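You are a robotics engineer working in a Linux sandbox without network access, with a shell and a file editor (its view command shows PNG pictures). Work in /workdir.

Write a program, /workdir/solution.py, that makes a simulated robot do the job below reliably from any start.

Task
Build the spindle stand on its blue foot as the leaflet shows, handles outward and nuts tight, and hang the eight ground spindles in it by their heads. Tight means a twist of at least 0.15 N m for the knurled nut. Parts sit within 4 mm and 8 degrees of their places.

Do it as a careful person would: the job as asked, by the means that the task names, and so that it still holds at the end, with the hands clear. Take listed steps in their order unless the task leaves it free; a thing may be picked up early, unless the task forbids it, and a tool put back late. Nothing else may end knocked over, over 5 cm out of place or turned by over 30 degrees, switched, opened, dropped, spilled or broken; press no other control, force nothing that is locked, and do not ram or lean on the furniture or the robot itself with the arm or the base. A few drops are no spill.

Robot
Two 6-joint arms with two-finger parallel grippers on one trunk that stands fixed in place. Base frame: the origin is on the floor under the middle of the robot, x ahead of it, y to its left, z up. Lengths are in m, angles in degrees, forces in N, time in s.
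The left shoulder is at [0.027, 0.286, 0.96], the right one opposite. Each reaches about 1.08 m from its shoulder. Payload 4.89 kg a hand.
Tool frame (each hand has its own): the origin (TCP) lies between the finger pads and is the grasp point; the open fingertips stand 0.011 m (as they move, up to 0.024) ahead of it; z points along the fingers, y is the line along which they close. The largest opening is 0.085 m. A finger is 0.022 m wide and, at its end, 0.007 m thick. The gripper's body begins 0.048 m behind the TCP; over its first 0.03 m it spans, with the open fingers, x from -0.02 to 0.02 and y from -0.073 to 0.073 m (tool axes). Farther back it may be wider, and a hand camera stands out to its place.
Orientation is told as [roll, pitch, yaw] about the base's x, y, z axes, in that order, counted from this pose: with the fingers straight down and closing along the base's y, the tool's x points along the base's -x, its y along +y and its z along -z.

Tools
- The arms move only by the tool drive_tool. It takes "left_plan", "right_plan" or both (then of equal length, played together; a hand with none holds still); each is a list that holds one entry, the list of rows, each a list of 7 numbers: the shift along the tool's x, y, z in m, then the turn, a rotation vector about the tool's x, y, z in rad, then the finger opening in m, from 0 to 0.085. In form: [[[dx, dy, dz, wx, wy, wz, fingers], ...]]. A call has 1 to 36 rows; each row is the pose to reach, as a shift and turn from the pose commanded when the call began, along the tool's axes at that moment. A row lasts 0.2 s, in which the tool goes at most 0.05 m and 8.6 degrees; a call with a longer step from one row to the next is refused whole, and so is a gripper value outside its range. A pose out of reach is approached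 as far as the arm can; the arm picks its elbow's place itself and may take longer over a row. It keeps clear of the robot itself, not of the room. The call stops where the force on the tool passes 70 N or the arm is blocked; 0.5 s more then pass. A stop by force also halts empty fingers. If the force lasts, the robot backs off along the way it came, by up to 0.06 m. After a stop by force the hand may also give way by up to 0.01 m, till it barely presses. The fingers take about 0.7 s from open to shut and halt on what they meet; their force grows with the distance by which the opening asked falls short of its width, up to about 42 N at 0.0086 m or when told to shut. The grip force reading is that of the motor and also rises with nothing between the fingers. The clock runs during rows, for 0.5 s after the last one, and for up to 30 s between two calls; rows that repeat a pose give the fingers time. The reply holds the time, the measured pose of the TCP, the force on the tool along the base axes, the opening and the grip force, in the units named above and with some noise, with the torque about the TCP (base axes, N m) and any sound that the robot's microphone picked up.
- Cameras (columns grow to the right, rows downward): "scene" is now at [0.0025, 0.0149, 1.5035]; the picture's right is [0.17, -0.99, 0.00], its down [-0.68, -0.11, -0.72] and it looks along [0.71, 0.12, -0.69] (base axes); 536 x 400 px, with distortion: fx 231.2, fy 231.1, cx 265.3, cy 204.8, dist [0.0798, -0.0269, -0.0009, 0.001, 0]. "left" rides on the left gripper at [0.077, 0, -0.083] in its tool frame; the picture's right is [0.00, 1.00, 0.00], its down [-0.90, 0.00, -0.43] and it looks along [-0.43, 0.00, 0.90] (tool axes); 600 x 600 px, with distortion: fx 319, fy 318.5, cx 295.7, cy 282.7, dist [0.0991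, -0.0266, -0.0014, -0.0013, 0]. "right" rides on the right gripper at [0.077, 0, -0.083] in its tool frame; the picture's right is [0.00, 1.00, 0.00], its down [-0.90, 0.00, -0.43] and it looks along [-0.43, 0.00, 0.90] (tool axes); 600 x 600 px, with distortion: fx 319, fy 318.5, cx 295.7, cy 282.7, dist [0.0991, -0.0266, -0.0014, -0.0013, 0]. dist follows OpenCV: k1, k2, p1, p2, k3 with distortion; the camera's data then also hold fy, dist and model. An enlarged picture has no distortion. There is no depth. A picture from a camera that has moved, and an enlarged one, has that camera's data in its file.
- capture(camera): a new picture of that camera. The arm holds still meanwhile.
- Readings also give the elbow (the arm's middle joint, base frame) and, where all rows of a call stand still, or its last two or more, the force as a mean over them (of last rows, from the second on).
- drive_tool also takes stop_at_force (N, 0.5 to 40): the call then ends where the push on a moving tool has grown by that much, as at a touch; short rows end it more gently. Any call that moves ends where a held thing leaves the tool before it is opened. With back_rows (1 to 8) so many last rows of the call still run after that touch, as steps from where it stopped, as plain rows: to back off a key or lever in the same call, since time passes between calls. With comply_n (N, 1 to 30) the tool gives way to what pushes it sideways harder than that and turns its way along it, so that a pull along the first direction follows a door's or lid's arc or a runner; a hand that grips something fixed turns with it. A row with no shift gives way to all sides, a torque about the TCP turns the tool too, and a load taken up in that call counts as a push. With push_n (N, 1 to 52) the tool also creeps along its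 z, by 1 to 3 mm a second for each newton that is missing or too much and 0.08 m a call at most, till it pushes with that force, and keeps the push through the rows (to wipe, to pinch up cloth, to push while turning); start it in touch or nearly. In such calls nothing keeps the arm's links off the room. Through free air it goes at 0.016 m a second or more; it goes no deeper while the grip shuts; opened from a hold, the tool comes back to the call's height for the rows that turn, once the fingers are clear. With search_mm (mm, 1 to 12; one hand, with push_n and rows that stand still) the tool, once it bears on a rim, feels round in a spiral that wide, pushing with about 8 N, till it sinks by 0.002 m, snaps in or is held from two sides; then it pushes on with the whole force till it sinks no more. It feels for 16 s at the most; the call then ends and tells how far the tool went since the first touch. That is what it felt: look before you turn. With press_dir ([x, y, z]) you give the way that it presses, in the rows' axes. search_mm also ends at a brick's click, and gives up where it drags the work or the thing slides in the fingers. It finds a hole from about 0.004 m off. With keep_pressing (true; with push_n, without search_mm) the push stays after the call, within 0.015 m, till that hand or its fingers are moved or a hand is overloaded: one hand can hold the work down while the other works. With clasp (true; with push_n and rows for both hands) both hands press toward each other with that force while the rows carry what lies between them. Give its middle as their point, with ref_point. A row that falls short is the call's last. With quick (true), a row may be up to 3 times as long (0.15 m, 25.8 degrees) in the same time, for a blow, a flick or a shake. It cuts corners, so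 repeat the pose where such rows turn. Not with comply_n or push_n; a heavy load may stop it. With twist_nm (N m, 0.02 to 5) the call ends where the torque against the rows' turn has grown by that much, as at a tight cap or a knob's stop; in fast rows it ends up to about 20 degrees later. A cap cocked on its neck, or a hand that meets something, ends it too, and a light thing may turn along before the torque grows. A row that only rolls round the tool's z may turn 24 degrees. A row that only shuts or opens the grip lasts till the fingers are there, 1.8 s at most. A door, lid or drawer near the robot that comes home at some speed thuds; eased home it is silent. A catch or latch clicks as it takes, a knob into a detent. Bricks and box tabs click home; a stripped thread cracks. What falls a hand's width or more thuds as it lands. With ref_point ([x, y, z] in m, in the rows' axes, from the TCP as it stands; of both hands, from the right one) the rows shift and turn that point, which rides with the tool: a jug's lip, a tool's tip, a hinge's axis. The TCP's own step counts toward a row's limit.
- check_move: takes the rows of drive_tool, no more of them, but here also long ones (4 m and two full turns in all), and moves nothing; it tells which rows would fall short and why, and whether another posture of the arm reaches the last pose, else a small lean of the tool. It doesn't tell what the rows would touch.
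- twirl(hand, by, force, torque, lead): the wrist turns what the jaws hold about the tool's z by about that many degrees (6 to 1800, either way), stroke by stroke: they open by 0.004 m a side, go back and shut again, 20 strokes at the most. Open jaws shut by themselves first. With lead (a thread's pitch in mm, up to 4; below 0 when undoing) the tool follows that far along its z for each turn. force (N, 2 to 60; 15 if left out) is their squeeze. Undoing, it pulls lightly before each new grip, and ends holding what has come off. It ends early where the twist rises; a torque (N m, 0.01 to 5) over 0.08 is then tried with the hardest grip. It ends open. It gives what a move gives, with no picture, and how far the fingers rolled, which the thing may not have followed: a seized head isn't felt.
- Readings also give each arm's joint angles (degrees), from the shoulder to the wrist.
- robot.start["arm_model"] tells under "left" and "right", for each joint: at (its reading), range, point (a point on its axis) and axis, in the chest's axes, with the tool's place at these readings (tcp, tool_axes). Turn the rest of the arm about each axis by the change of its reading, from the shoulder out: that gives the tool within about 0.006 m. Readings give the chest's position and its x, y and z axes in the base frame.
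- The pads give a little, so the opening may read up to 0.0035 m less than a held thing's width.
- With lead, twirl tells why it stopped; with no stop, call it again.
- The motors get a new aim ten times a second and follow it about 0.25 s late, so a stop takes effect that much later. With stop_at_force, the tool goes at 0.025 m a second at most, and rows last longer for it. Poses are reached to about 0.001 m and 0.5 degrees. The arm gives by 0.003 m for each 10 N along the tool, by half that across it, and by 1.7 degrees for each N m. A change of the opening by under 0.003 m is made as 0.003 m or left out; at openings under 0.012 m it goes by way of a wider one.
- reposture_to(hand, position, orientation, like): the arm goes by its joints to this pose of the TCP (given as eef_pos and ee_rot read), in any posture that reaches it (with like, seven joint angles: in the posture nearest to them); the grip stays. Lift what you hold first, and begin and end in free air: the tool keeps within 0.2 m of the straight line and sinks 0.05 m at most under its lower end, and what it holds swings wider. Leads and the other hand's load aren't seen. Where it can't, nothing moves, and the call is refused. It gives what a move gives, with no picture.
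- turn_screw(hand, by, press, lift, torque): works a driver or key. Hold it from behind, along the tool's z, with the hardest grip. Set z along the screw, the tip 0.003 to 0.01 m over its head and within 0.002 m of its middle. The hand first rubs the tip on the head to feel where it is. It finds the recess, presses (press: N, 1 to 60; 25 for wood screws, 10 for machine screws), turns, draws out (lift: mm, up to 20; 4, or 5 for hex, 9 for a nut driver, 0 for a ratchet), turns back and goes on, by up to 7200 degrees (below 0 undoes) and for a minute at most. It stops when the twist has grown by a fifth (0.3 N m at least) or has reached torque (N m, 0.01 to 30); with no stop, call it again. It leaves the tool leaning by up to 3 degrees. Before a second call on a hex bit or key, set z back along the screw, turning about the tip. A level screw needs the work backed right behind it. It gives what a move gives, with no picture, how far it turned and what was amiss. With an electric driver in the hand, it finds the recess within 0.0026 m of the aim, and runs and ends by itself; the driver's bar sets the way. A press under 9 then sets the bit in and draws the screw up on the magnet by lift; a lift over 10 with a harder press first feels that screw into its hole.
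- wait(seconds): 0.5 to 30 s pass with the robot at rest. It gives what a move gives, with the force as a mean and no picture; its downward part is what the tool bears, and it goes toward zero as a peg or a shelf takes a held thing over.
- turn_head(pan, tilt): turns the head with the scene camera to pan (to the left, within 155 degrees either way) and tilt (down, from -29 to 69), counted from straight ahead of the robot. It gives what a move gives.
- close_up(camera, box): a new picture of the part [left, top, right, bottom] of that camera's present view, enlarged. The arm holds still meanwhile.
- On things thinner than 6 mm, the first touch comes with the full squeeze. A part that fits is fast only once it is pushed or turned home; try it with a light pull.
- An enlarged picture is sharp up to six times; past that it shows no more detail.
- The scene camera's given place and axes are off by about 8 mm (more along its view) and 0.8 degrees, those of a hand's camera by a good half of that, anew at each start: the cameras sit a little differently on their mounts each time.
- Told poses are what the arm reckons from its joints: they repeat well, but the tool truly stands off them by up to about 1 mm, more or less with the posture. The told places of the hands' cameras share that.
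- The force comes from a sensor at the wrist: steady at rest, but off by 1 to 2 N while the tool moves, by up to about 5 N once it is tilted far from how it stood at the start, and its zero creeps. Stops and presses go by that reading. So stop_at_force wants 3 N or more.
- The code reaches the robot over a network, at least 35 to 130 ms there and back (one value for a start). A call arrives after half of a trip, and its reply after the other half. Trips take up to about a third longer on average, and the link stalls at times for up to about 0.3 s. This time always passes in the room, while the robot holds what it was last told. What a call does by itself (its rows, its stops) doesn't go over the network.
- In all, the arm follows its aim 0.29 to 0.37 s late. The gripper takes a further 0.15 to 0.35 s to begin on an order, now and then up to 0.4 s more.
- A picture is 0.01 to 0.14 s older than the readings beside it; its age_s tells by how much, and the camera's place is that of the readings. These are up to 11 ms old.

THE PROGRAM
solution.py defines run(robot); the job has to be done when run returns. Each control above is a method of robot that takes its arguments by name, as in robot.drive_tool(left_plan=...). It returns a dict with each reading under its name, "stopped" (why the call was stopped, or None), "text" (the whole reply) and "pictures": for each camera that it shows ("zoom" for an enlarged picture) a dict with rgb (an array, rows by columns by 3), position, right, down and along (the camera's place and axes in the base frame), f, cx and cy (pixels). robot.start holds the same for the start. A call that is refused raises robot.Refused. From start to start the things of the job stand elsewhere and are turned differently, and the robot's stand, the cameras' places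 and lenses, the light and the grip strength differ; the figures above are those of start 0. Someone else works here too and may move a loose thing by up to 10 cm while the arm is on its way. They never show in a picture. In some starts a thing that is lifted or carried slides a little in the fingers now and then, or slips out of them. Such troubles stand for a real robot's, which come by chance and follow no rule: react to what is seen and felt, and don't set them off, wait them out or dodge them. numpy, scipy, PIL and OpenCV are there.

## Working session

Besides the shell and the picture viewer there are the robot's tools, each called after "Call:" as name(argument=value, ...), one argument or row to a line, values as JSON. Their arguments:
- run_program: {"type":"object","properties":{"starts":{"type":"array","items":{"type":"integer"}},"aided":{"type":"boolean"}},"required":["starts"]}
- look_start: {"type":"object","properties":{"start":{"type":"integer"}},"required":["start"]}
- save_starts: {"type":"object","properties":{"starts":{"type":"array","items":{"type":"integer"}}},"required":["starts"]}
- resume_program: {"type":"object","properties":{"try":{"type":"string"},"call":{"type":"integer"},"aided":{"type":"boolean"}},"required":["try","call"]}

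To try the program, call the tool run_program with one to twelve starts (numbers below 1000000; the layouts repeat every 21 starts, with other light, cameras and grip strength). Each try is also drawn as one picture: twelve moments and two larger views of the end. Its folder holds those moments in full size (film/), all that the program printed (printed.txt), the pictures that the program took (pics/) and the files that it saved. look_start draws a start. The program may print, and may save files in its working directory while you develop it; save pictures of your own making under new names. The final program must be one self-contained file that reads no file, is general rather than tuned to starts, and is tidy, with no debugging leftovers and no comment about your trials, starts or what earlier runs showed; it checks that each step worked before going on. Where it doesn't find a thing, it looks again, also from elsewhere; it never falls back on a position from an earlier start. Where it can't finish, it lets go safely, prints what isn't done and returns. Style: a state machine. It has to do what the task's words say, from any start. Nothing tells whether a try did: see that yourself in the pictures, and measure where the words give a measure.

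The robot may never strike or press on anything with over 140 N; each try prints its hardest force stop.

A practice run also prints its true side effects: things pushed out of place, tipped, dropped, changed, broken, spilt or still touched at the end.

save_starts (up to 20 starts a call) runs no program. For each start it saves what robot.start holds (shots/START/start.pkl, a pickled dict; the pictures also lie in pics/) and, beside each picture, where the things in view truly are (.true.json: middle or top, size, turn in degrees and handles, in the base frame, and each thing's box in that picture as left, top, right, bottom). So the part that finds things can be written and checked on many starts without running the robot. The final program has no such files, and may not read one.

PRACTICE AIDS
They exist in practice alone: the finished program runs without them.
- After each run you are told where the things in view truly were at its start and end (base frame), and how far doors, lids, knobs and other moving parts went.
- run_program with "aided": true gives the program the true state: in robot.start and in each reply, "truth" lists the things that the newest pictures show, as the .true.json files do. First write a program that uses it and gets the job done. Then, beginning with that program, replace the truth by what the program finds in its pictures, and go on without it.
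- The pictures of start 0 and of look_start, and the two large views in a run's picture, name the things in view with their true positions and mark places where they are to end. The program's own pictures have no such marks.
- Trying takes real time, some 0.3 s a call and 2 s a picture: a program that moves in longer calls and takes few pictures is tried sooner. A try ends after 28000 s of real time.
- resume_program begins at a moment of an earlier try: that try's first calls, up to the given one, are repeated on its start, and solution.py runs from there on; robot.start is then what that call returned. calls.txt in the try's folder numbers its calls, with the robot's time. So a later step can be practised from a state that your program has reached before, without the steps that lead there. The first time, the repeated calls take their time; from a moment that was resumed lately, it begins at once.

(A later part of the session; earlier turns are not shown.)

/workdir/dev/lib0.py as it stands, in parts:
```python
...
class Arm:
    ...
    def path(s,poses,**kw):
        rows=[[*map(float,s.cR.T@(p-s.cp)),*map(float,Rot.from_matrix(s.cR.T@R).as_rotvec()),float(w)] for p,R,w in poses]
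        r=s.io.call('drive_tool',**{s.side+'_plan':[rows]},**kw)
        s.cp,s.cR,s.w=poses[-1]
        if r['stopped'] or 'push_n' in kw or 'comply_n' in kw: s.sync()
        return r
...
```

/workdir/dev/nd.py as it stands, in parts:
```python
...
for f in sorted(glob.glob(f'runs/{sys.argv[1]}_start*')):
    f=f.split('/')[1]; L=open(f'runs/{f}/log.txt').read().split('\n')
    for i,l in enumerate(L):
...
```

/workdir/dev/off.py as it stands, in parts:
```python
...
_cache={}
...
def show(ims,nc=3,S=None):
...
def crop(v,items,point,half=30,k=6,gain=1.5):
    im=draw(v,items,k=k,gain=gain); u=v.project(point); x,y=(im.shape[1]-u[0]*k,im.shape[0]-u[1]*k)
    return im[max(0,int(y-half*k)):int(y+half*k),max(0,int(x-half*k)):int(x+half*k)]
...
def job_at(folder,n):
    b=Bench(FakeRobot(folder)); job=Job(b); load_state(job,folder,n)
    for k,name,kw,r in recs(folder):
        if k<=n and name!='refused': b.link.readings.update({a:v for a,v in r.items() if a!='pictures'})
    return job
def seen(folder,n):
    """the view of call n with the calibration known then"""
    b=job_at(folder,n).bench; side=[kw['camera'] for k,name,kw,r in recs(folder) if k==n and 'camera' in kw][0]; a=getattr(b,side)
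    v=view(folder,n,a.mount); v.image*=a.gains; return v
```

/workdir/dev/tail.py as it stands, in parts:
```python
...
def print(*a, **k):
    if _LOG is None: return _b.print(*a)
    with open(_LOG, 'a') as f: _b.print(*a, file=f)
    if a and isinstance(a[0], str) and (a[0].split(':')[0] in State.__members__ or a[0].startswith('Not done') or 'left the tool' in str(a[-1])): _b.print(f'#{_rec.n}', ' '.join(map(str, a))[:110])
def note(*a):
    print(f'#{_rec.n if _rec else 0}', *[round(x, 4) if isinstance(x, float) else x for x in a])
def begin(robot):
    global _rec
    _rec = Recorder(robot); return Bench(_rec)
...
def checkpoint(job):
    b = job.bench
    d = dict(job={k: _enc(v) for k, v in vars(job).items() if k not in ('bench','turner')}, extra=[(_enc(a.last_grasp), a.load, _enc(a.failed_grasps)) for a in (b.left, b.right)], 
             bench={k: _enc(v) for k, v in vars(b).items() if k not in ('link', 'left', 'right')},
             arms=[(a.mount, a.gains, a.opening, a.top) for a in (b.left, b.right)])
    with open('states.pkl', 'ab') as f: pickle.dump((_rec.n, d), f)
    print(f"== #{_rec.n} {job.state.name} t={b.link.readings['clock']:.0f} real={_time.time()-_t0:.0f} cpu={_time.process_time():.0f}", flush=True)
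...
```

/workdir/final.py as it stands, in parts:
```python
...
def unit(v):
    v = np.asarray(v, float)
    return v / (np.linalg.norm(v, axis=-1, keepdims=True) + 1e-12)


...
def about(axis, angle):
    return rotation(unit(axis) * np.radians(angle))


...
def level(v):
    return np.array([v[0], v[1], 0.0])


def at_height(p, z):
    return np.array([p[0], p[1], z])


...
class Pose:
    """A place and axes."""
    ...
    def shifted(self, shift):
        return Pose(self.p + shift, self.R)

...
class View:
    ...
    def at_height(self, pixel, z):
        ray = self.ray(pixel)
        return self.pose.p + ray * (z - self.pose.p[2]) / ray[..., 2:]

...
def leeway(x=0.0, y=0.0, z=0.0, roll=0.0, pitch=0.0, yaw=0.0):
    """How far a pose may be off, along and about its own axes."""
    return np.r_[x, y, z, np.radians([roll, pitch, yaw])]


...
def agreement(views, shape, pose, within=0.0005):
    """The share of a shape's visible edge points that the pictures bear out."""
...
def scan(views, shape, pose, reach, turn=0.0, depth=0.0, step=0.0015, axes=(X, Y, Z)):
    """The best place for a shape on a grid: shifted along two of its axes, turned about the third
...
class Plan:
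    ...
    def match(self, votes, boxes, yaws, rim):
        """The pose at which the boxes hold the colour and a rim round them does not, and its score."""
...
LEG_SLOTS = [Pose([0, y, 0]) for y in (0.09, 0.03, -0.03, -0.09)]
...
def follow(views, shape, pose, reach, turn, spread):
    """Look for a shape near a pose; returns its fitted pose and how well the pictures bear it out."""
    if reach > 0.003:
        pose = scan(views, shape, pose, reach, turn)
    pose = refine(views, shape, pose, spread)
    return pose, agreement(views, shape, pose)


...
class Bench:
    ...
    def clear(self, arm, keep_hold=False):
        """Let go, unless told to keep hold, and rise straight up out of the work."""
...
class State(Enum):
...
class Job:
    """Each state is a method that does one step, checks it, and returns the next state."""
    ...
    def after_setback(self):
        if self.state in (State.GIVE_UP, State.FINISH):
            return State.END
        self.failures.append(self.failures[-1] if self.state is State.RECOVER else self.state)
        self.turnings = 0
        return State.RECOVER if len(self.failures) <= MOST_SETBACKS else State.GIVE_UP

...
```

```bash
cd /workdir && cat src/90_job.py; grep -n "^def follow" -A16 src/*.py; cat dev/build.sh
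```

```text
# ---------------------------------------------------------------- the state machine

MOST_SETBACKS, MOST_TURNINGS = 7, 4


class State(Enum):
    SURVEY = auto()
    PLACE_FOOT = auto()
    CALIBRATE_RIGHT = auto()
    FETCH_LEG = auto()
    PICK_UP_LEG = auto()
    SEAT_LEG = auto()
    FETCH_PLATE = auto()
    SEAT_PLATE = auto()
    FETCH_HANDLE = auto()
    SEAT_HANDLE = auto()
    FIND_NUTS = auto()
    MEASURE_NUT = auto()
    TURN_NUT = auto()
    FETCH_NUT = auto()
    SET_NUT = auto()
    TIGHTEN_NUT = auto()
    FETCH_SPINDLE = auto()
    PICK_UP_SPINDLE = auto()
    PASS_SPINDLE = auto()
    HANG_SPINDLE = auto()
    RECOVER = auto()
    INSPECT = auto()
    GIVE_UP = auto()
    FINISH = auto()
    END = auto()


# The states that begin with a part in a hand: which hand, and how wide the part is there.
CARRYING = {State.SEAT_LEG: ("left", LEG_SIDE), State.SEAT_PLATE: ("left", PLATE_THICKNESS),
            State.SEAT_HANDLE: ("left", BAR_WIDTH), State.SET_NUT: ("left", NUT_WIDTH),
            State.PASS_SPINDLE: ("right", SHANK_WIDTH), State.HANG_SPINDLE: ("left", HEAD_WIDTH)}


class Job:
    """Each state is a method that does one step, checks it, and returns the next state."""

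    def __init__(self, bench):
        self.bench = bench
        self.state = State.SURVEY
        self.failures, self.turnings = [], 0
        self.least_lacking = np.inf
        self.foot_placed = self.right_calibrated = self.legs_found = False
        self.held = self.end = self.nut = None

    def run(self):
        while self.state is not State.END:
            checkpoint(self)
            try:
                self.state = getattr(self, self.state.name.lower())()
            except Exception as setback:
                note(setback if isinstance(setback, Setback) else __import__("traceback").format_exc())
                print(f"{self.state.name}: {setback}")
                self.state = self.after_setback()

    def after_setback(self):
        if self.state in (State.GIVE_UP, State.FINISH):
            return State.END
        self.failures.append(self.failures[-1] if self.state is State.RECOVER else self.state)
        self.turnings = 0
        return State.RECOVER if len(self.failures) <= MOST_SETBACKS else State.GIVE_UP

    def left_to_do(self):
        """The steps in the leaflet's order, each with its first state and how many parts it still lacks."""
        bench = self.bench
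        return [(State.PLACE_FOOT, "foot", int(not self.foot_placed)),
                (State.FETCH_LEG, "leg", len(CORNERS) - len(bench.legs_in)),
                (State.FETCH_PLATE, "plate", int(not bench.plate_on)),
                (State.FETCH_HANDLE, "handle", len(HANDLE_ENDS) - len(bench.handles_on)),
                (State.TIGHTEN_NUT, "tightening", len(bench.nuts_on) - len(bench.nuts_tight)),
                (State.FIND_NUTS, "nut", len(CORNERS) - len(bench.nuts_on)),
                (State.FETCH_SPINDLE, "spindle", len(HOLES) - len(bench.spindles_in))]

    def next_step(self):
        steps = [(state, count) for state, _, count in self.left_to_do() if count]
        lacking = sum(count for _, count in steps)
        if lacking < self.least_lacking:
            self.least_lacking, self.failures, self.turnings = lacking, [], 0
            self.bench.left.failed_grasps, self.bench.right.failed_grasps = [], []
        if self.foot_placed and not self.right_calibrated:
            return State.CALIBRATE_RIGHT
        return steps[0][0] if steps else State.INSPECT

    def count_turning(self, name):
        self.turnings += 1
        if self.turnings > MOST_TURNINGS:
            raise Setback(f"the {name} would not come to lie as it should")

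    # -- getting ready

    def survey(self):
        bench = self.bench
        bench.call_up(bench.left)
        bench.find_foot()
        bench.call_up(bench.right)
        bench.find_rack()
        bench.standing_legs = [bench.rack @ slot for slot in LEG_SLOTS]
        bench.stand = bench.calibrate(bench.call_up(bench.left))
        return self.next_step()

    def place_foot(self):
        bench = self.bench
        bench.call_up(bench.left)
        measure_foot(bench)
        pivot, goal = place_for_foot(bench, [bench.view(bench.left, bench.stand(-FOOT_HEIGHT * Z) - 0.03 * X, 0.45)])
        for _ in range(4):
            if norm(bench.stand.p - goal.p) < 0.012 and abs(wrap(bench.stand.yaw - goal.yaw)) < 6:
                self.foot_placed = True
                return self.next_step()
            slide_foot(bench, pivot, goal)
            measure_foot(bench)
        raise Setback("the foot would not go to its place")

    def calibrate_right(self):
        self.bench.calibrate(self.bench.call_up(self.bench.right))
        self.right_calibrated = True
        return self.next_step()

    # -- the leaflet's steps

    def fetch_leg(self):
        bench = self.bench
        bench.call_up(bench.left)
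        if not self.legs_found:
            find_legs(bench)
            self.legs_found = True
            if len(bench.standing_legs) + len(bench.legs_in) < len(CORNERS):
                return State.PICK_UP_LEG
        if not bench.standing_legs:
            raise Setback("no leg was found")
        self.held = fetch_leg(bench)
        return State.SEAT_LEG

    def pick_up_leg(self):
        """Take a leg that lies about; where it lies badly, lay it down elsewhere first."""
        leg = find_rod(self.bench, LEG)
        if leg is None:
            return State.FETCH_LEG
        self.held = fetch_lying_leg(self.bench, leg)
        if self.held is not None:
            return State.SEAT_LEG
        self.count_turning("leg")
        move_rod(self.bench, LEG, leg)
        return State.PICK_UP_LEG

    def seat_leg(self):
        corner = first_missing(range(len(CORNERS)), self.bench.legs_in)
        seat_leg(self.bench, self.held, corner)
        self.bench.legs_in.append(corner)
        return self.next_step()

    def fetch_plate(self):
        """Take the plate; where it lies too low for that, lay it back on its rails first."""
        self.bench.call_up(self.bench.left)
        plate = find_plate(self.bench)
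        self.held = fetch_plate(self.bench, plate)
        if self.held is not None:
            return State.SEAT_PLATE
        self.count_turning("plate")
        move_plate(self.bench, plate)
        return State.FETCH_PLATE

    def seat_plate(self):
        seat_plate(self.bench, self.held)
        self.bench.plate_on = True
        return self.next_step()

    def fetch_handle(self):
        self.bench.call_up(self.bench.left)
        self.held, self.end = fetch_handle(self.bench)
        return State.SEAT_HANDLE

    def seat_handle(self):
        seat_handle(self.bench, self.held, self.end)
        self.bench.handles_on.append(self.end)
        return self.next_step()

    def find_nuts(self):
        survey_nuts(self.bench)
        self.bench.loose_nuts.sort(key=lambda nut: nut.p[1])
        return State.MEASURE_NUT

    def measure_nut(self):
        """Measure the next nut, and turn it first unless it can be taken as it stands; other brass is passed over."""
        bench = self.bench
        if not bench.loose_nuts:
            raise Setback("no nut could be made out")
        near = bench.loose_nuts.pop().p
        self.nut = next(filter(None, (measure_nut(bench, arm, near) for arm in bench.arms_for(near))), None)
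        if self.nut is None:
            bench.false_nuts.append(Pose(near))
            return State.MEASURE_NUT
        upright = standing_flat(bench, self.nut)
        if upright is None or screwing_grasp(bench, upright) is None:
            return State.TURN_NUT
        self.nut = upright
        return State.FETCH_NUT

    def turn_nut(self):
        self.count_turning("nut")
        self.bench.loose_nuts.append(Pose(turn_nut(self.bench, self.nut)))
        return State.MEASURE_NUT

    def fetch_nut(self):
        self.bench.call_up(self.bench.left)
        self.held = fetch_nut(self.bench, self.nut)
        return State.SET_NUT

    def set_nut(self):
        corner = first_missing(range(len(CORNERS)), self.bench.nuts_on)
        set_nut(self.bench, self.held, corner)
        self.bench.nuts_on.append(corner)
        return State.TIGHTEN_NUT

    def tighten_nut(self):
        corner = first_missing(self.bench.nuts_on[::-1], self.bench.nuts_tight)
        tighten_nut(self.bench, corner)
        self.bench.nuts_tight.append(corner)
        return self.next_step()

    def fetch_spindle(self):
        bench = self.bench
        bench.go(bench.left, Pose(bench.stand([-0.02, -0.05, 0.3]), tool_axes()))
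        find_spindles(bench)
        astray = len(bench.racked_spindles) + len(bench.spindles_in) < len(HOLES)
        # After setbacks, a spindle that lies about and the next one in the rack are tried by turns.
        if not bench.racked_spindles or astray and len(self.failures) % 2:
            return State.PICK_UP_SPINDLE
        self.held = fetch_spindle(bench)
        return State.PASS_SPINDLE

    def pick_up_spindle(self):
        """Take a spindle that lies about; where it lies badly, lay it into the rack first."""
        spindle = find_rod(self.bench, SPINDLE)
        if spindle is None:
            raise Setback("a spindle was not found")
        self.held = fetch_lying_spindle(self.bench, spindle)
        if self.held is not None:
            return State.PASS_SPINDLE
        self.count_turning("spindle")
        move_rod(self.bench, SPINDLE, spindle)
        return State.FETCH_SPINDLE

    def pass_spindle(self):
        self.held = pass_spindle(self.bench, self.held)
        return State.HANG_SPINDLE

    def hang_spindle(self):
        hole = first_missing(range(len(HOLES)), self.bench.spindles_in)
        hang_spindle(self.bench, self.held, hole)
        self.bench.spindles_in.append(hole)
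        return self.next_step()

    # -- checks, setbacks and the end

    def inspect(self):
        """Look the finished stand over."""
        review_stand(self.bench, self.bench.call_up(self.bench.left))
        if self.next_step() is not State.INSPECT:
            raise Setback("a part is not in its place")
        return State.FINISH

    def empty_hand(self, arm):
        """Lay down what a hand carries: a leg or a spindle where it can be taken again, else where it came from."""
        bench, failed = self.bench, self.failures[-1]
        if arm.opening or arm.width < 0.003 or failed in (State.PLACE_FOOT, State.TIGHTEN_NUT):
            return
        if norm(arm.pose.p - arm.last_grasp.p) > 0.01:
            bench.clear(arm, keep_hold=True)
            rod = {State.SEAT_LEG: LEG, State.HANG_SPINDLE: SPINDLE}.get(failed)
            try:
                set_down(bench, arm, resting_pose(bench, arm, rod, self.held) if rod else arm.last_grasp)
            except Setback:
                bench.put_down(arm)

    def free_hands(self, carrier=None):
        """Raise both hands out of the work, an open one first and out of the way; only the carrier keeps its part."""
        first, second = sorted((self.bench.left, self.bench.right), key=lambda arm: arm.opening == 0)
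        for arm in (first, second):
            if arm is not carrier:
                self.empty_hand(arm)
            self.bench.clear(arm, keep_hold=arm is carrier)
            if arm is first and second.opening == 0 and norm(first.pose.p - second.pose.p) < 0.35:
                self.bench.park(first)

    def recover(self):
        """Get the hands clear, look at the stand again, and go on from what is found."""
        bench, failed, self.legs_found = self.bench, self.failures[-1], False
        side, width = CARRYING.get(failed, (None, 0.0))
        carrier = getattr(bench, side) if side and holds(getattr(bench, side), width) else None
        if self.failures.count(failed) % 2 == 0:
            carrier = None
        self.free_hands(carrier)
        if failed is State.SURVEY:
            return State.SURVEY
        if not self.right_calibrated:
            bench.call_up(bench.left)
            measure_foot(bench)
            return State.PLACE_FOOT
        if carrier is None:
            bench.call_up(bench.right)
            bench.find_rack()
            review_stand(bench, bench.call_up(bench.left))
            return self.next_step()
        if carrier is bench.left:
            bench.stand_aside(carrier)
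            locate_stand(bench, bench.right)
            bench.park(bench.right)
        return failed

    def give_up(self):
        print("Not done:", ", ".join(f"{count} x {name}" for _, name, count in self.left_to_do() if count) or "the last check")
        self.free_hands()
        return State.FINISH

    def finish(self):
        for arm in (self.bench.left, self.bench.right):
            self.bench.clear(arm)
            self.bench.park(arm)
        return State.END


def run(robot):
    Job(Bench(robot)).run()
src/40_parts.py:145:def follow(views, shape, pose, reach, turn, spread):
src/40_parts.py-146-    """Look for a shape near a pose; returns its fitted pose and how well the pictures bear it out."""
src/40_parts.py-147-    if reach > 0.003:
src/40_parts.py-148-        pose = scan(views, shape, pose, reach, turn)
src/40_parts.py-149-    pose = refine(views, shape, pose, spread)
src/40_parts.py-150-    return pose, agreement(views, shape, pose)
src/40_parts.py-151-
src/40_parts.py-152-
src/40_parts.py-153-def best_fit(views, shape, guesses, spread):
src/40_parts.py-154-    """The best of the fits of a shape that begin at some rough poses, and how well the pictures bear it out."""
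src/40_parts.py-155-    best = (None, 0.0)
src/40_parts.py-156-    for guess in guesses:
src/40_parts.py-157-        if guess is not None and best[1] < 0.8:
src/40_parts.py-158-            pose = refine(views, shape, guess, spread, (0.0035, 0.002, 0.0012, 0.0008))
src/40_parts.py-159-            best = max(best, (pose, agreement(views, shape, pose)), key=lambda fit: fit[1])
src/40_parts.py-160-            note("  fit", shape.__name__, pose.p, pose.yaw, pose.tilt, agreement(views, shape, pose))
src/40_parts.py-161-    return best
#!/bin/bash
cd /workdir; cat src/*.py dev/tail.py "$@" > solution.py; python3 -m py_compile solution.py
```

```bash
cd /workdir && cat > dev/legs.py <<'E'
def run(robot):
    job = Job(begin(robot))
    while job.state not in (State.END, State.FETCH_PLATE) and len(job.failures) < 2:
        checkpoint(job)
        try:
            job.state = getattr(job, job.state.name.lower())()
        except Exception as setback:
            note(setback if isinstance(setback, Setback) else __import__("traceback").format_exc())
            print(f"{job.state.name}: {setback}")
            job.state = job.after_setback()
E
dev/build.sh dev/legs.py
```

```text
(no output)
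```

Call:
run_program(
  starts=[354,355],
  aided=true,
)

```text
start 354: the program ran to its end; ended at 354 s after 210 calls; force stops 0; side effects: none; picture: runs/048_start354/film.png
truly, at the start (base frame, m): stand foot middle [0.848, 0.126, 0.757], turned 87.0 degrees; hole plate middle [0.884, 0.431, 0.775], turned -86.0 degrees; lifting handle middle [0.76, 0.561, 0.754], turned 3.0 degrees; lifting handle middle [0.764, 0.416, 0.754], turned 129.0 degrees; stand leg middle [0.761, -0.078, 0.83], turned -87.0 degrees; stand leg middle [0.764, -0.138, 0.83], turned -87.0 degrees; stand leg middle [0.767, -0.198, 0.83], turned -87.0 degrees; stand leg middle [0.77, -0.258, 0.83], turned -87.0 degrees; ground spindle middle [0.88, -0.05, 0.772], turned -87.0 degrees; ground spindle middle [0.882, -0.082, 0.772], turned -87.0 degrees; ground spindle middle [0.883, -0.114, 0.772], turned -87.0 degrees; ground spindle middle [0.885, -0.146, 0.772], turned -87.0 degrees; ground spindle middle [0.886, -0.178, 0.772], turned -87.0 degrees; ground spindle middle [0.888, -0.21, 0.772], turned -87.0 degrees; ground spindle middle [0.889, -0.242, 0.772], turned -87.0 degrees; ground spindle middle [0.89, -0.274, 0.772], turned -87.0 degrees
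truly, at the end (base frame, m): stand foot middle [0.749, 0.132, 0.757], turned 90.0 degrees; hole plate middle [0.884, 0.431, 0.775], turned -86.0 degrees; stand leg middle [0.799, 0.228, 0.824], turned 0.0 degrees; stand leg middle [0.8, 0.038, 0.824], turned 0.0 degrees; stand leg middle [0.699, 0.227, 0.824], turned 0.0 degrees; stand leg middle [0.7, 0.037, 0.824], turned -90.0 degrees; ground spindle middle [0.88, -0.05, 0.772], turned -87.0 degrees; ground spindle middle [0.881, -0.082, 0.772], turned -87.0 degrees; ground spindle middle [0.883, -0.114, 0.772], turned -87.0 degrees; ground spindle middle [0.884, -0.146, 0.772], turned -87.0 degrees; ground spindle middle [0.886, -0.178, 0.772], turned -87.0 degrees; ground spindle middle [0.887, -0.21, 0.772], turned -87.0 degrees; ground spindle middle [0.889, -0.242, 0.772], turned -87.0 degrees; ground spindle middle [0.89, -0.274, 0.772], turned -87.0 degrees; knurled nut middle [0.711, -0.059, 0.758], turned -110.0 degrees; knurled nut middle [0.694, -0.141, 0.758], turned -87.0 degrees
#75 FETCH_LEG: the leg is no longer where it was

start 355: the program ran to its end; ended at 300 s after 184 calls; force stops 0; side effects: none; picture: runs/048_start355/film.png
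truly, at the start (base frame, m): stand foot middle [0.83, 0.175, 0.757], turned 9.0 degrees; hole plate middle [0.964, 0.551, 0.775], turned -86.0 degrees; lifting handle middle [0.803, 0.599, 0.754], turned -81.0 degrees; lifting handle middle [0.867, 0.447, 0.754], turned 5.0 degrees; stand leg middle [0.793, -0.048, 0.83], turned -90.0 degrees; stand leg middle [0.793, -0.108, 0.83], turned -90.0 degrees; stand leg middle [0.792, -0.168, 0.83], turned -90.0 degrees; stand leg middle [0.792, -0.228, 0.83], turned -90.0 degrees; ground spindle middle [0.913, -0.026, 0.772], turned -90.0 degrees; ground spindle middle [0.913, -0.058, 0.772], turned -90.0 degrees; ground spindle middle [0.913, -0.09, 0.772], turned -90.0 degrees; ground spindle middle [0.913, -0.122, 0.772], turned -90.0 degrees; ground spindle middle [0.912, -0.154, 0.772], turned -90.0 degrees; ground spindle middle [0.912, -0.186, 0.772], turned -90.0 degrees; ground spindle middle [0.912, -0.218, 0.772], turned -90.0 degrees; ground spindle middle [0.912, -0.25, 0.772], turned -90.0 degrees
truly, at the end (base frame, m): stand foot middle [0.738, 0.198, 0.757], turned 90.0 degrees; hole plate middle [0.964, 0.551, 0.775], turned -86.0 degrees; lifting handle middle [0.867, 0.447, 0.754], turned 5.0 degrees; stand leg middle [0.788, 0.293, 0.824], turned 0.0 degrees; stand leg middle [0.789, 0.103, 0.824], turned 0.0 degrees; stand leg middle [0.688, 0.293, 0.824], turned 0.0 degrees; stand leg middle [0.689, 0.103, 0.824], turned -90.0 degrees; ground spindle middle [0.912, -0.026, 0.772], turned -90.0 degrees; ground spindle middle [0.912, -0.058, 0.772], turned -90.0 degrees; ground spindle middle [0.912, -0.09, 0.772], turned -90.0 degrees; ground spindle middle [0.912, -0.122, 0.772], turned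 -90.0 degrees; ground spindle middle [0.912, -0.154, 0.772], turned -90.0 degrees; ground spindle middle [0.912, -0.186, 0.772], turned -90.0 degrees; ground spindle middle [0.912, -0.218, 0.772], turned -90.0 degrees; ground spindle middle [0.912, -0.25, 0.772], turned -90.0 degrees; knurled nut middle [0.674, 0.011, 0.748], turned -15.0 degrees
```

```bash
cd /workdir; grep -n "leg\|seated" runs/048_start354/log.txt | grep -v "in hand" | head -50; echo; grep -n "leg \[\|seated" runs/048_start355/log.txt; echo; echo "all leg shares (lowest)"; grep -h "^#[0-9]* leg \[" runs/0[34]*/log.txt | awk '{print $NF}' | sort -n | head -30 | tr '\n' ' '; echo;  grep -h "^#[0-9]* leg \[" runs/0[34]*/log.txt | wc -l;  echo seated; grep -h "^#[0-9]* seated \[" runs/0[34]*/log.txt | awk '{print $NF}' | sort -n | head -30 | tr '\n' ' '
```

```text
24:#72 legs [ 0.7629 -0.1656  0.749 ] 2.8877 0.6265 [0.9444 0.9074 0.9259 0.9815]
25:#75 leg [0.0153 0.0128 0.    ] 0.2778
26:#75 the leg is no longer where it was
27:FETCH_LEG: the leg is no longer where it was
31:#92   sits leg_shape [ 0.0165 -0.0171 -0.3918] 0.0833
32:#92   sits leg_shape [0.0696 0.0341 0.4449] 0.1759
33:#92   sits leg_shape [ 0.0703  0.1074 -0.8354] 0.1759
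34:#92   sits leg_shape [-0.0176  0.0215 -0.0178] 0.2222
37:#95 legs [ 0.7633 -0.1661  0.749 ] 2.8749 0.6265 [0.8889 0.9259 0.9444 0.9074]
38:#98 leg [0.6046 0.0325 0.    ] 0.4074
48:#121 seated [-0.0033  0.1023  0.0037] 0.0166 0.8333
50:#124 leg [0.2625 0.0389 0.    ] 0.8148
58:#142 seated [-0.0005  0.2731 -0.2372] 0.0336 0.8704
60:#145 leg [0.3663 0.0296 0.    ] 0.8333
68:#164 seated [-0.0294  0.1011 -0.2487] 0.1185 0.8333
70:#167 leg [-0.0169  0.0473  0.    ] 0.9074
85:#210 seated [ 0.     -0.1417  0.3614] 0.081 0.8889

25:#78 leg [ 0.3263 -0.0042  0.    ] 0.76
35:#104 seated [-0.0176  0.0702 -0.1294] 0.0739 0.8519
37:#107 leg [ 0.1928 -0.1095  0.    ] 0.8
47:#133 seated [-0.0025  0.0307  0.3942] 0.0776 0.8148
49:#136 leg [ 0.1095 -0.0213  0.    ] 0.7255
59:#164 seated [-0.0284 -0.081   0.2795] 0.1493 0.8519
61:#167 leg [-0.0244  0.1291  0.    ] 0.88
69:#184 seated [-0.0148  0.0831  0.3729] 0.1392 0.6111

all leg shares (lowest)
0.2593 0.2778 0.3148 0.4074 0.5 0.5185 0.537 0.6111 0.7037 0.7222 0.7222 0.7222 0.7222 0.7222 0.7222 0.7255 0.7407 0.75 0.7593 0.7593 0.7593 0.7593 0.7593 0.7593 0.7593 0.76 0.7778 0.7778 0.7778 0.7778 
247
seated
0.6111 0.7037 0.7037 0.7222 0.7593 0.7593 0.7593 0.7593 0.7778 0.7778 0.7778 0.7778 0.7778 0.7778 0.7963 0.7963 0.7963 0.7963 0.7963 0.7963 0.7963 0.7963 0.7963 0.7963 0.7963 0.7963 0.7963 0.8148 0.8148 0.8148 
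```

```bash
cd /workdir && grep "^#[0-9]* leg \[" runs/0[34]*/log.txt | awk '$NF<0.65' ; python3 - <<'E'
exec(open('dev/off.py').read())
f='048_start354'
ims=[]
for n in (75,98):
    v=seen(f,n); b=job_at(f,n).bench
    T=[t for t in v.reply['truth'] if 'leg' in t['name']]
    print(T[0])
    leg=Pose([0.7629,-0.1656,0.749],about(Z,2.8877))@LEG_SLOTS[0]
    print(leg.p, leg.yaw)
    for reach in (0,0.004):
        s,share=follow([v],leg_shape,leg,reach,0,leeway(0.0005,0.001)); print(reach,(s.p-leg.p)*1e3,share)
    print([round(agreement([v],leg_shape,leg,w),2) for w in (0.0005,0.001,0.0015)])
    s=scan([v],leg_shape,leg,(0.004,0),step=0.0005); print('scan',(s.p-leg.p)*1e3, agreement([v],leg_shape,s))
    ims.append(crop(v,[(leg_shape,leg)],leg(0.1*Z),half=150,k=3,gain=1.6))
show(ims,2)
E
```

```text
runs/035_start112/log.txt:#100 leg [0.4823 0.1023 0.    ] 0.3148
runs/035_start116/log.txt:#77 leg [0.4628 0.1522 0.    ] 0.5185
runs/035_start116/log.txt:#191 leg [0.2288 0.1507 0.    ] 0.5
runs/039_start127/log.txt:#79 leg [0.7083 0.0065 0.    ] 0.537
runs/039_start127/log.txt:#156 leg [-0.2437 -0.0106  0.    ] 0.2593
runs/039_start144/log.txt:#105 leg [ 0.0149 -0.0665  0.    ] 0.6111
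runs/048_start354/log.txt:#75 leg [0.0153 0.0128 0.    ] 0.2778
runs/048_start354/log.txt:#98 leg [0.6046 0.0325 0.    ] 0.4074
{'name': 'stand leg', 'centre': [0.761, -0.078, 0.83], 'size': [0.012, 0.012, 0.16], 'yaw': -87.0, 'tilt': 0, 'foot_top_z': [0.75, 0.91]}
[ 0.7584 -0.0757  0.749 ] 2.8876999999971122
0 [-0.0261  0.0081  0.    ] 0.2777777777777778
0.004 [ 1.93   -4.2519  0.    ] 0.7407407407407407
[np.float64(0.28), np.float64(0.22), np.float64(0.5)]
scan [1.9975 0.1008 0.    ] 0.7962962962962963
{'name': 'stand leg', 'centre': [0.761, -0.078, 0.83], 'size': [0.012, 0.012, 0.16], 'yaw': -87.0, 'tilt': 0, 'foot_top_z': [0.75, 0.91]}
[ 0.7584 -0.0757  0.749 ] 2.8876999999971122
0 [0.2507 0.0021 0.    ] 0.2037037037037037
0.004 [ 1.808  -2.7899  0.    ] 0.8703703703703703
[np.float64(0.17), np.float64(0.3), np.float64(0.5)]
scan [1.4981 0.0756 0.    ] 0.8148148148148148
```

View /workdir/pics/m.png

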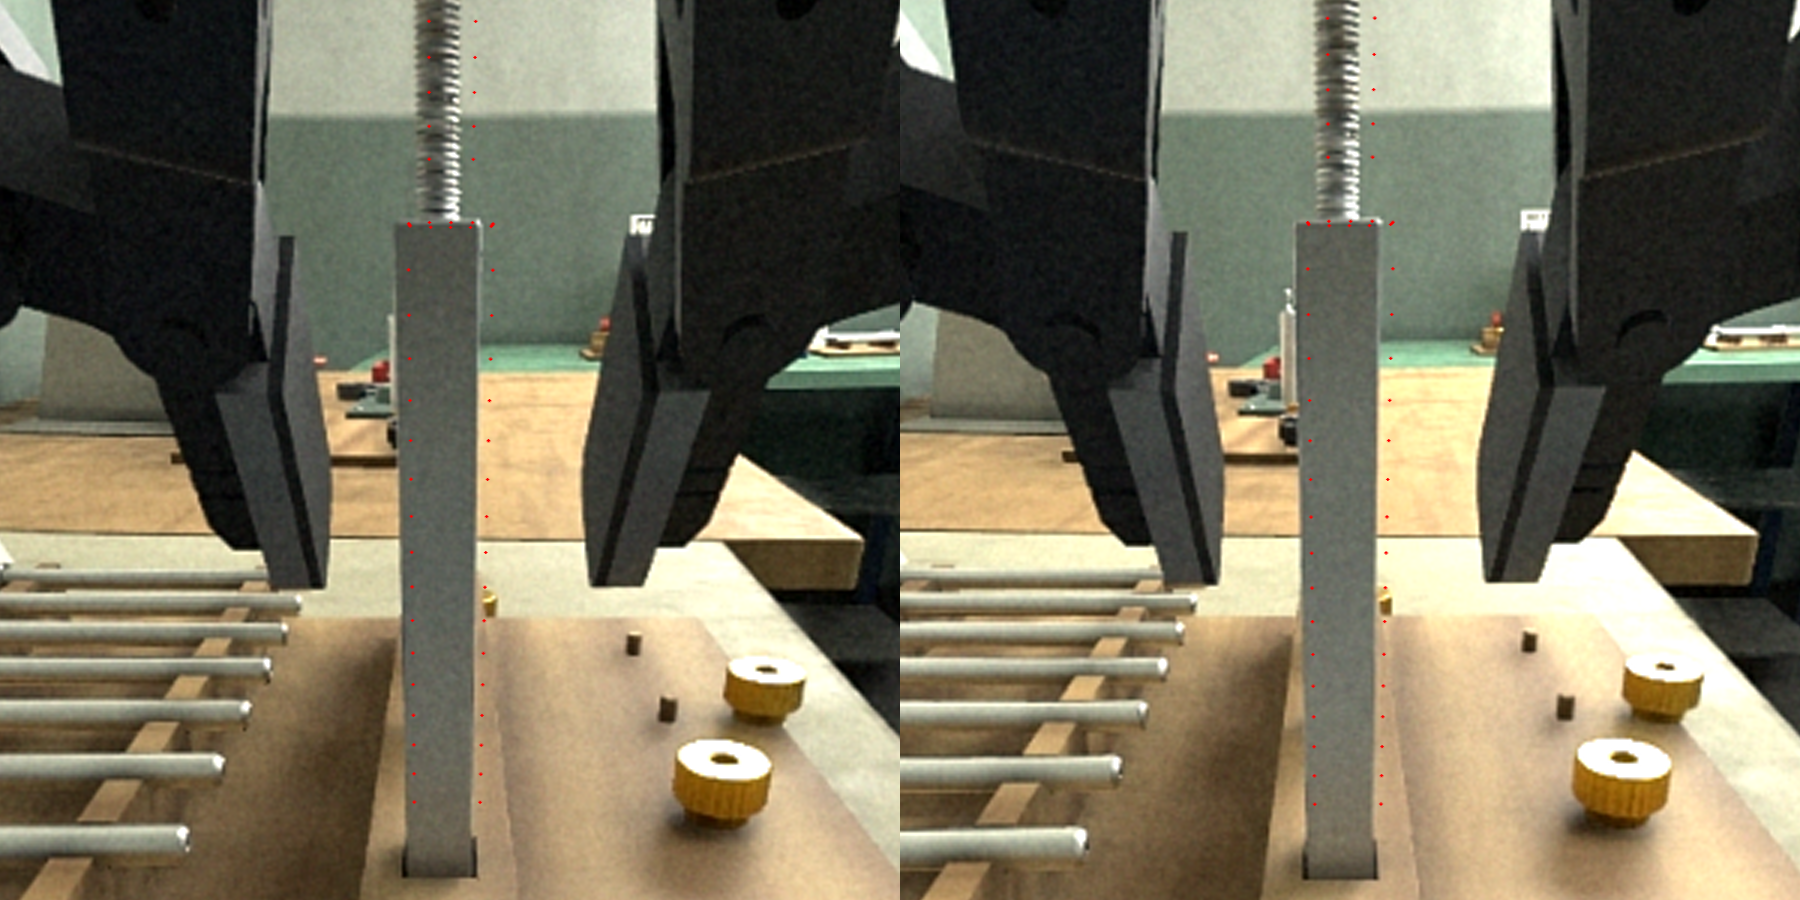

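```bash
cd /workdir && cat > dev/t_leg.py <<'E'
exec(open('dev/off.py').read())
import re,multiprocessing as mp
def one(f):
    out=[]
    for l in open(f'runs/{f}/log.txt'):
        m=re.match(r'#(\d+) leg \[(.*)\] ([\d.]+)',l)
        if not m: continue
        n=int(m[1])
        try:
            v=seen(f,n)
        except Exception as e:
            continue
        # the planned leg from the hand's pose: grasp lies 0.045 ahead, the leg 0.008 more
        T=v.tool; p=T(0.053*Z); b=job_at(f,n).bench
        yaw=b.rack.yaw
        leg=Pose(at_height(p,(b.rack@LEG_SLOTS[0]).p[2]),(b.rack@LEG_SLOTS[0]).R)
        old,so=follow([v],leg_shape,leg,0,0,leeway(0.0005,0.001))
        aside=leg.R.T@T.R[:,1]; aside=unit(level(aside))
        res=[]
        for off in (0,0.003,-0.003):
            l0=leg.shifted(off*T.R[:,1])
            s=scan([v],leg_shape,l0,(0.006,0),step=0.0005,axes=(aside,np.cross(Z,aside),Z))
            s,sh=follow([v],leg_shape,s,0,0,leeway(0.0005,0.001))
            res.append((round((s.p-leg.p)@T.R[:,1]*1e3,1),round(sh,2)))
        out.append((f,n,float(m[3]),round((old.p-leg.p)@T.R[:,1]*1e3,1),round(so,2),res))
    _cache.clear()
    return out
fs=[p.split('/')[1] for p in sorted(glob.glob('runs/0[34]*/log.txt')) if int(p[5:8])>=35 and os.path.exists(p.replace('log.txt','states.pkl'))]
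with mp.Pool(6) as P: R=sum(P.map(one,fs),[])
print(len(R))
for r in sorted(R,key=lambda r:min(x[1] for x in r[5]))[:10]: print(r)
print('spread')
for r in sorted(R,key=lambda r:-np.ptp([x[0] for x in r[5]]))[:5]: print(r)
print('largest')
for r in sorted(R,key=lambda r:-abs(r[5][0][0]))[:10]: print(r)
E
nproc; timeout 550 python3 dev/t_leg.py 2>&1 | sed 's/np.float64//g' | tail -32
```

```text
2
199
('039_start144', 105, 0.6111, (-0.4), (0.52), [((-1.5), (0.61)), ((-1.5), (0.61)), ((-1.5), (0.61))])
('048_start355', 78, 0.76, (0.3), (0.48), [((0.9), (0.66)), ((0.9), (0.66)), ((0.7), (0.66))])
('035_start113', 76, 0.8519, (-0.2), (0.17), [((-1.3), (0.7)), ((-1.3), (0.7)), ((-1.3), (0.7))])
('039_start132', 86, 0.7963, (0.6), (0.72), [((0.9), (0.7)), ((0.9), (0.7)), ((0.9), (0.7))])
('039_start139', 77, 0.7778, (0.2), (0.7), [((0.2), (0.7)), ((0.2), (0.7)), ((0.2), (0.7))])
('035_start117', 101, 0.7222, (-0.0), (0.72), [((-0.0), (0.72)), ((-0.0), (0.72)), ((-0.0), (0.74))])
('044_start327', 77, 0.8846, (0.3), (0.56), [((1.0), (0.72)), ((1.0), (0.74)), ((1.0), (0.72))])
('035_start117', 79, 0.9074, (-0.1), (0.76), [((-0.1), (0.76)), ((-0.1), (0.74)), ((-0.1), (0.76))])
('035_start122', 75, 0.7778, (-0.1), (0.74), [((-0.1), (0.74)), ((-0.1), (0.74)), ((-0.1), (0.74))])
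('039_start136', 78, 0.7407, (0.9), (0.74), [((1.1), (0.76)), ((1.1), (0.76)), ((1.1), (0.74))])
spread
('035_start116', 191, 0.5, (0.3), (0.41), [((1.4), (0.78)), ((1.4), (0.8)), ((1.1), (0.78))])
('048_start355', 78, 0.76, (0.3), (0.48), [((0.9), (0.66)), ((0.9), (0.66)), ((0.7), (0.66))])
('048_start354', 75, 0.2778, (-0.0), (0.26), [((1.9), (0.78)), ((2.0), (0.78)), ((1.9), (0.78))])
('048_start355', 107, 0.8, (0.6), (0.82), [((0.8), (0.84)), ((0.8), (0.84)), ((0.7), (0.78))])
('044_start327', 119, 0.8462, (-0.1), (0.85), [((-0.1), (0.85)), ((-0.2), (0.87)), ((-0.1), (0.85))])
largest
('039_start127', 127, 0.8148, (-0.0), (0.11), [((-2.7), (0.85)), ((-2.7), (0.85)), ((-2.7), (0.83))])
('040_start210', 76, 0.9038, (0.0), (0.21), [((2.1), (0.88)), ((2.1), (0.88)), ((2.1), (0.88))])
('048_start354', 75, 0.2778, (-0.0), (0.26), [((1.9), (0.78)), ((2.0), (0.78)), ((1.9), (0.78))])
('035_start119', 117, 0.8889, (0.2), (0.24), [((-1.6), (0.87)), ((-1.6), (0.87)), ((-1.6), (0.87))])
('044_start333', 75, 0.7222, (0.1), (0.09), [((1.6), (0.74)), ((1.6), (0.74)), ((1.6), (0.74))])
('039_start144', 105, 0.6111, (-0.4), (0.52), [((-1.5), (0.61)), ((-1.5), (0.61)), ((-1.5), (0.61))])
('040_start213', 98, 0.8704, (0.3), (0.15), [((1.5), (0.87)), ((1.5), (0.87)), ((1.5), (0.87))])
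('035_start116', 191, 0.5, (0.3), (0.41), [((1.4), (0.78)), ((1.4), (0.8)), ((1.1), (0.78))])
('039_start144', 137, 0.7963, (-0.5), (0.37), [((-1.4), (0.87)), ((-1.4), (0.87)), ((-1.4), (0.89))])
('044_start337', 77, 0.8704, (0.3), (0.07), [((1.4), (0.81)), ((1.4), (0.81)), ((1.4), (0.81))])
```

```bash
cd /workdir && grep -n "follow(" src/*.py | cut -c1-190; echo; python3 - <<'E'
import glob,re,collections,numpy as np
D=collections.defaultdict(list)
for f in glob.glob('runs/0[34]*/log.txt'):
    if int(f[5:8])<35: continue
    for l in open(f):
        m=re.match(r'#(\d+) +([a-zA-Z_ ]+?) [\[\d-].* ([01]\.\d+)$',l.rstrip())
        if m: D[m[2]].append((float(m[3]),f[5:-8],m[1]))
for k,v in D.items():
    v.sort(); print(k,len(v),[x[0] for x in v[:8]],'median',v[len(v)//2][0])
E
```

```text
src/40_parts.py:145:def follow(views, shape, pose, reach, turn, spread):
src/50_bench.py:254:        pose, share = follow([view], foot_with(self.legs_in), pose, 0, 0, leeway(0.004, 0.004, 0.006, 1, 1, 2))
src/50_bench.py:305:        plate, share = follow([view], shape, guess, reach, 1, leeway(0.002, 0.002, yaw=0.4))
src/50_bench.py:330:        rack, share = follow([view], block_shape, guess, 0.012, 2, leeway(0.002, 0.002, yaw=1))
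src/55_hands.py:10:    moved, share = follow([view], lambda eye: shape(inner.inverse()(eye)).placed(inner), start, reach, 0,
src/60_foot.py:69:    seen, share = follow([arm.look()], socket_shape, socket, 0.006, 0, leeway(0.003, 0.003))
src/62_legs.py:52:        rack, share = follow([view], rack_shape, guess, 0.018, 3, leeway(0.002, 0.002, yaw=1))
src/62_legs.py:93:    seen, share = follow([arm.look()], leg_shape, leg, 0, 0, leeway(0.0005, 0.001))
src/62_legs.py:138:    socket, share = follow([view], socket_shape, socket, 0.005, 0, leeway(0.002, 0.002))
src/62_legs.py:179:    leg, share = follow([arm.look()], leg_shape, place, 0, 0, leeway(0.0005, 0.0005, 0.003, 0.5, 0.5))
src/64_plate.py:102:    seen, share = follow([arm.look()], plate_shape, plate, 0, 0, leeway(0.001, 0.001, 0.001, yaw=0.5))
src/64_plate.py:150:    seen, share = follow([arm.look()], plate_shape, plate, 0, 0, leeway(0.001, 0.001, yaw=0.5))
src/64_plate.py:174:    stand, share = follow(views, foot_with(bench.legs_in), bench.stand, 0.006, 1, leeway(0.002, 0.002, 0.001, yaw=1))
src/64_plate.py:187:        plate, share = follow([view], plate_shape, plate, 0, 0, leeway(0.002, 0.002, 0.003, 2, 2, 2))
src/64_plate.py:204:    plate, share = follow([eye.look()], plate_shape, place, 0, 0, leeway(0.002, 0.002, 0.003, 2, 2, 2))
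src/66_handles.py:81:    seen, share = follow([arm.look()], handle_shape, handle, 0, 0, leeway(0.001, 0.001, yaw=1))
src/66_handles.py:94:    fits = [follow([view], handle_shape, guess, 0.007, 1, leeway(0.002, 0.002, 0.002, 3, 1, 1)) for guess in guesses]
src/66_handles.py:124:    handle, share = follow([arm.look()], handle_shape, place, 0, 0, leeway(0.001, 0.001, 0.002, 2, 2, 1))
src/68_nuts.py:313:    fits = [follow([view], nut_shape, seat.shifted(height * Z), 0, 0, leeway(0.0005, 0.0005, 0.002))
src/70_spindles.py:161:        seen, share = follow([view], hole_shape, seen, 0, 0, leeway(0.001, 0.001))
src/80_review.py:11:    plate, share = follow([view], shape, plate, 0.027, 3, leeway(0.002, 0.002, yaw=1))
src/80_review.py:32:    pose, share = follow(views, shape, place, 0, 0, leeway(0.0005, 0.0005, 0.002))
src/80_review.py:46:    plate = follow([view], plate_with(bench.handles_on, bench.spindles_in), plate, 0.005, 0, leeway(0.002, 0.002))[0]

foot 772 [0.5062, 0.5375, 0.5438, 0.5812, 0.5938, 0.6603, 0.7095, 0.7193] median 0.9438
rack 231 [0.5553, 0.627, 0.6291, 0.6308, 0.634, 0.6341, 0.6367, 0.6389] median 0.7587
calibrated left 50 [0.0002, 0.0002, 0.0002, 0.0002, 0.0002, 0.0002, 0.0002, 0.0003] median 0.0003
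calibrated right 49 [0.0002, 0.0002, 0.0002, 0.0002, 0.0002, 0.0003, 0.0003, 0.0003] median 0.0003
leg 199 [0.2593, 0.2778, 0.3148, 0.4074, 0.5, 0.5185, 0.537, 0.6111] median 0.8519
leg in hand 420 [0.3235, 0.3824, 0.3824, 0.4118, 0.4118, 0.4118, 0.4412, 0.4412] median 0.7059
hover 199 [0.7969, 0.8125, 0.8125, 0.8125, 0.8438, 0.8491, 0.8594, 0.8594] median 0.9844
seated 196 [0.6111, 0.7037, 0.7593, 0.7593, 0.7778, 0.7778, 0.7778, 0.7778] median 0.8704
fit plate_shape 63 [0.4517, 0.4583, 0.4924, 0.4972, 0.5189, 0.5663, 0.5739, 0.5814] median 0.733
plate close 59 [0.036, 0.0364, 0.7752, 0.7852, 0.7985, 0.8088, 0.8092, 0.8273] median 0.9329
stand by right 50 [0.5963, 0.5973, 0.6062, 0.6081, 0.6091, 0.6115, 0.6115, 0.6199] median 0.6486
plate in hand 112 [0.0002, 0.0002, 0.0002, 0.0003, 0.0003, 0.0003, 0.0004, 0.0004] median 0.0013
plate seated 46 [0.6193, 0.6193, 0.625, 0.6364, 0.642, 0.6534, 0.6591, 0.6705] median 0.7216
fit handle_shape 392 [0.2625, 0.2875, 0.3, 0.3125, 0.325, 0.327, 0.3333, 0.35] median 0.675
handle close 106 [0.0, 0.0256, 0.0641, 0.0641, 0.1154, 0.1538, 0.2051, 0.6667] median 0.8974
stand by plate 343 [0.4348, 0.4398, 0.4706, 0.5139, 0.5763, 0.5962, 0.6173, 0.6548] median 0.9
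handle in hand 82 [0.4857, 0.5972, 0.6111, 0.625, 0.6667, 0.6667, 0.6714, 0.6857] median 0.8548
handle seated 98 [0.6375, 0.6625, 0.6667, 0.675, 0.675, 0.675, 0.6835, 0.6923] median 0.775
rack by block 729 [0.4583, 0.5, 0.5625, 0.5729, 0.5729, 0.5729, 0.5833, 0.5833] median 0.6979
spindle close 236 [0.6111, 0.6111, 0.6111, 0.6111, 0.6481, 0.6481, 0.6481, 0.6481] median 0.7778
INJECTED gap 27 [0.0384, 0.0387, 0.0388, 0.0389, 0.04, 0.0401, 0.0403, 0.0411] median 0.0428
stand by yellow 202 [0.087, 0.1538, 0.1579, 0.1782, 0.1832, 0.2155, 0.2177, 0.2292] median 0.7708
nut on stud 980 [0.0, 0.0, 0.0, 0.0, 0.0, 0.0, 0.0, 0.0] median 0.5
hangs 1992 [0.0, 0.0, 0.0, 0.0, 0.0, 0.0, 0.0, 0.0] median 0.15
offered 225 [0.7, 0.7, 0.725, 0.75, 0.75, 0.75, 0.775, 0.775] median 0.925
hole 228 [0.7917, 0.7917, 0.7917, 0.8333, 0.8333, 0.8333, 0.875, 0.875] median 0.9583
spindle in hand 228 [0.871, 0.9032, 0.9032, 0.9333, 0.9355, 0.9355, 0.9355, 0.9355] median 1.0
touch 164 [0.9412, 0.9706, 0.9706, 0.9706, 0.9706, 0.9706, 0.9706, 0.9706] median 1.0
nut guess 3316 [0.0, 0.0, 0.0, 0.01, 0.01, 0.01, 0.01, 0.01] median 0.26
nut 358 [0.518, 0.5271, 0.5529, 0.5676, 0.5823, 0.584, 0.5861, 0.6159] median 0.7905
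nut close 338 [0.0, 0.0395, 0.0789, 0.0789, 0.1184, 0.1842, 0.3026, 0.3289] median 0.9474
sits leg_shape 32 [0.0648, 0.0741, 0.0833, 0.0833, 0.0926, 0.0926, 0.1019, 0.1111] median 0.1759
pulled 1 [0.6164] median 0.6164
```

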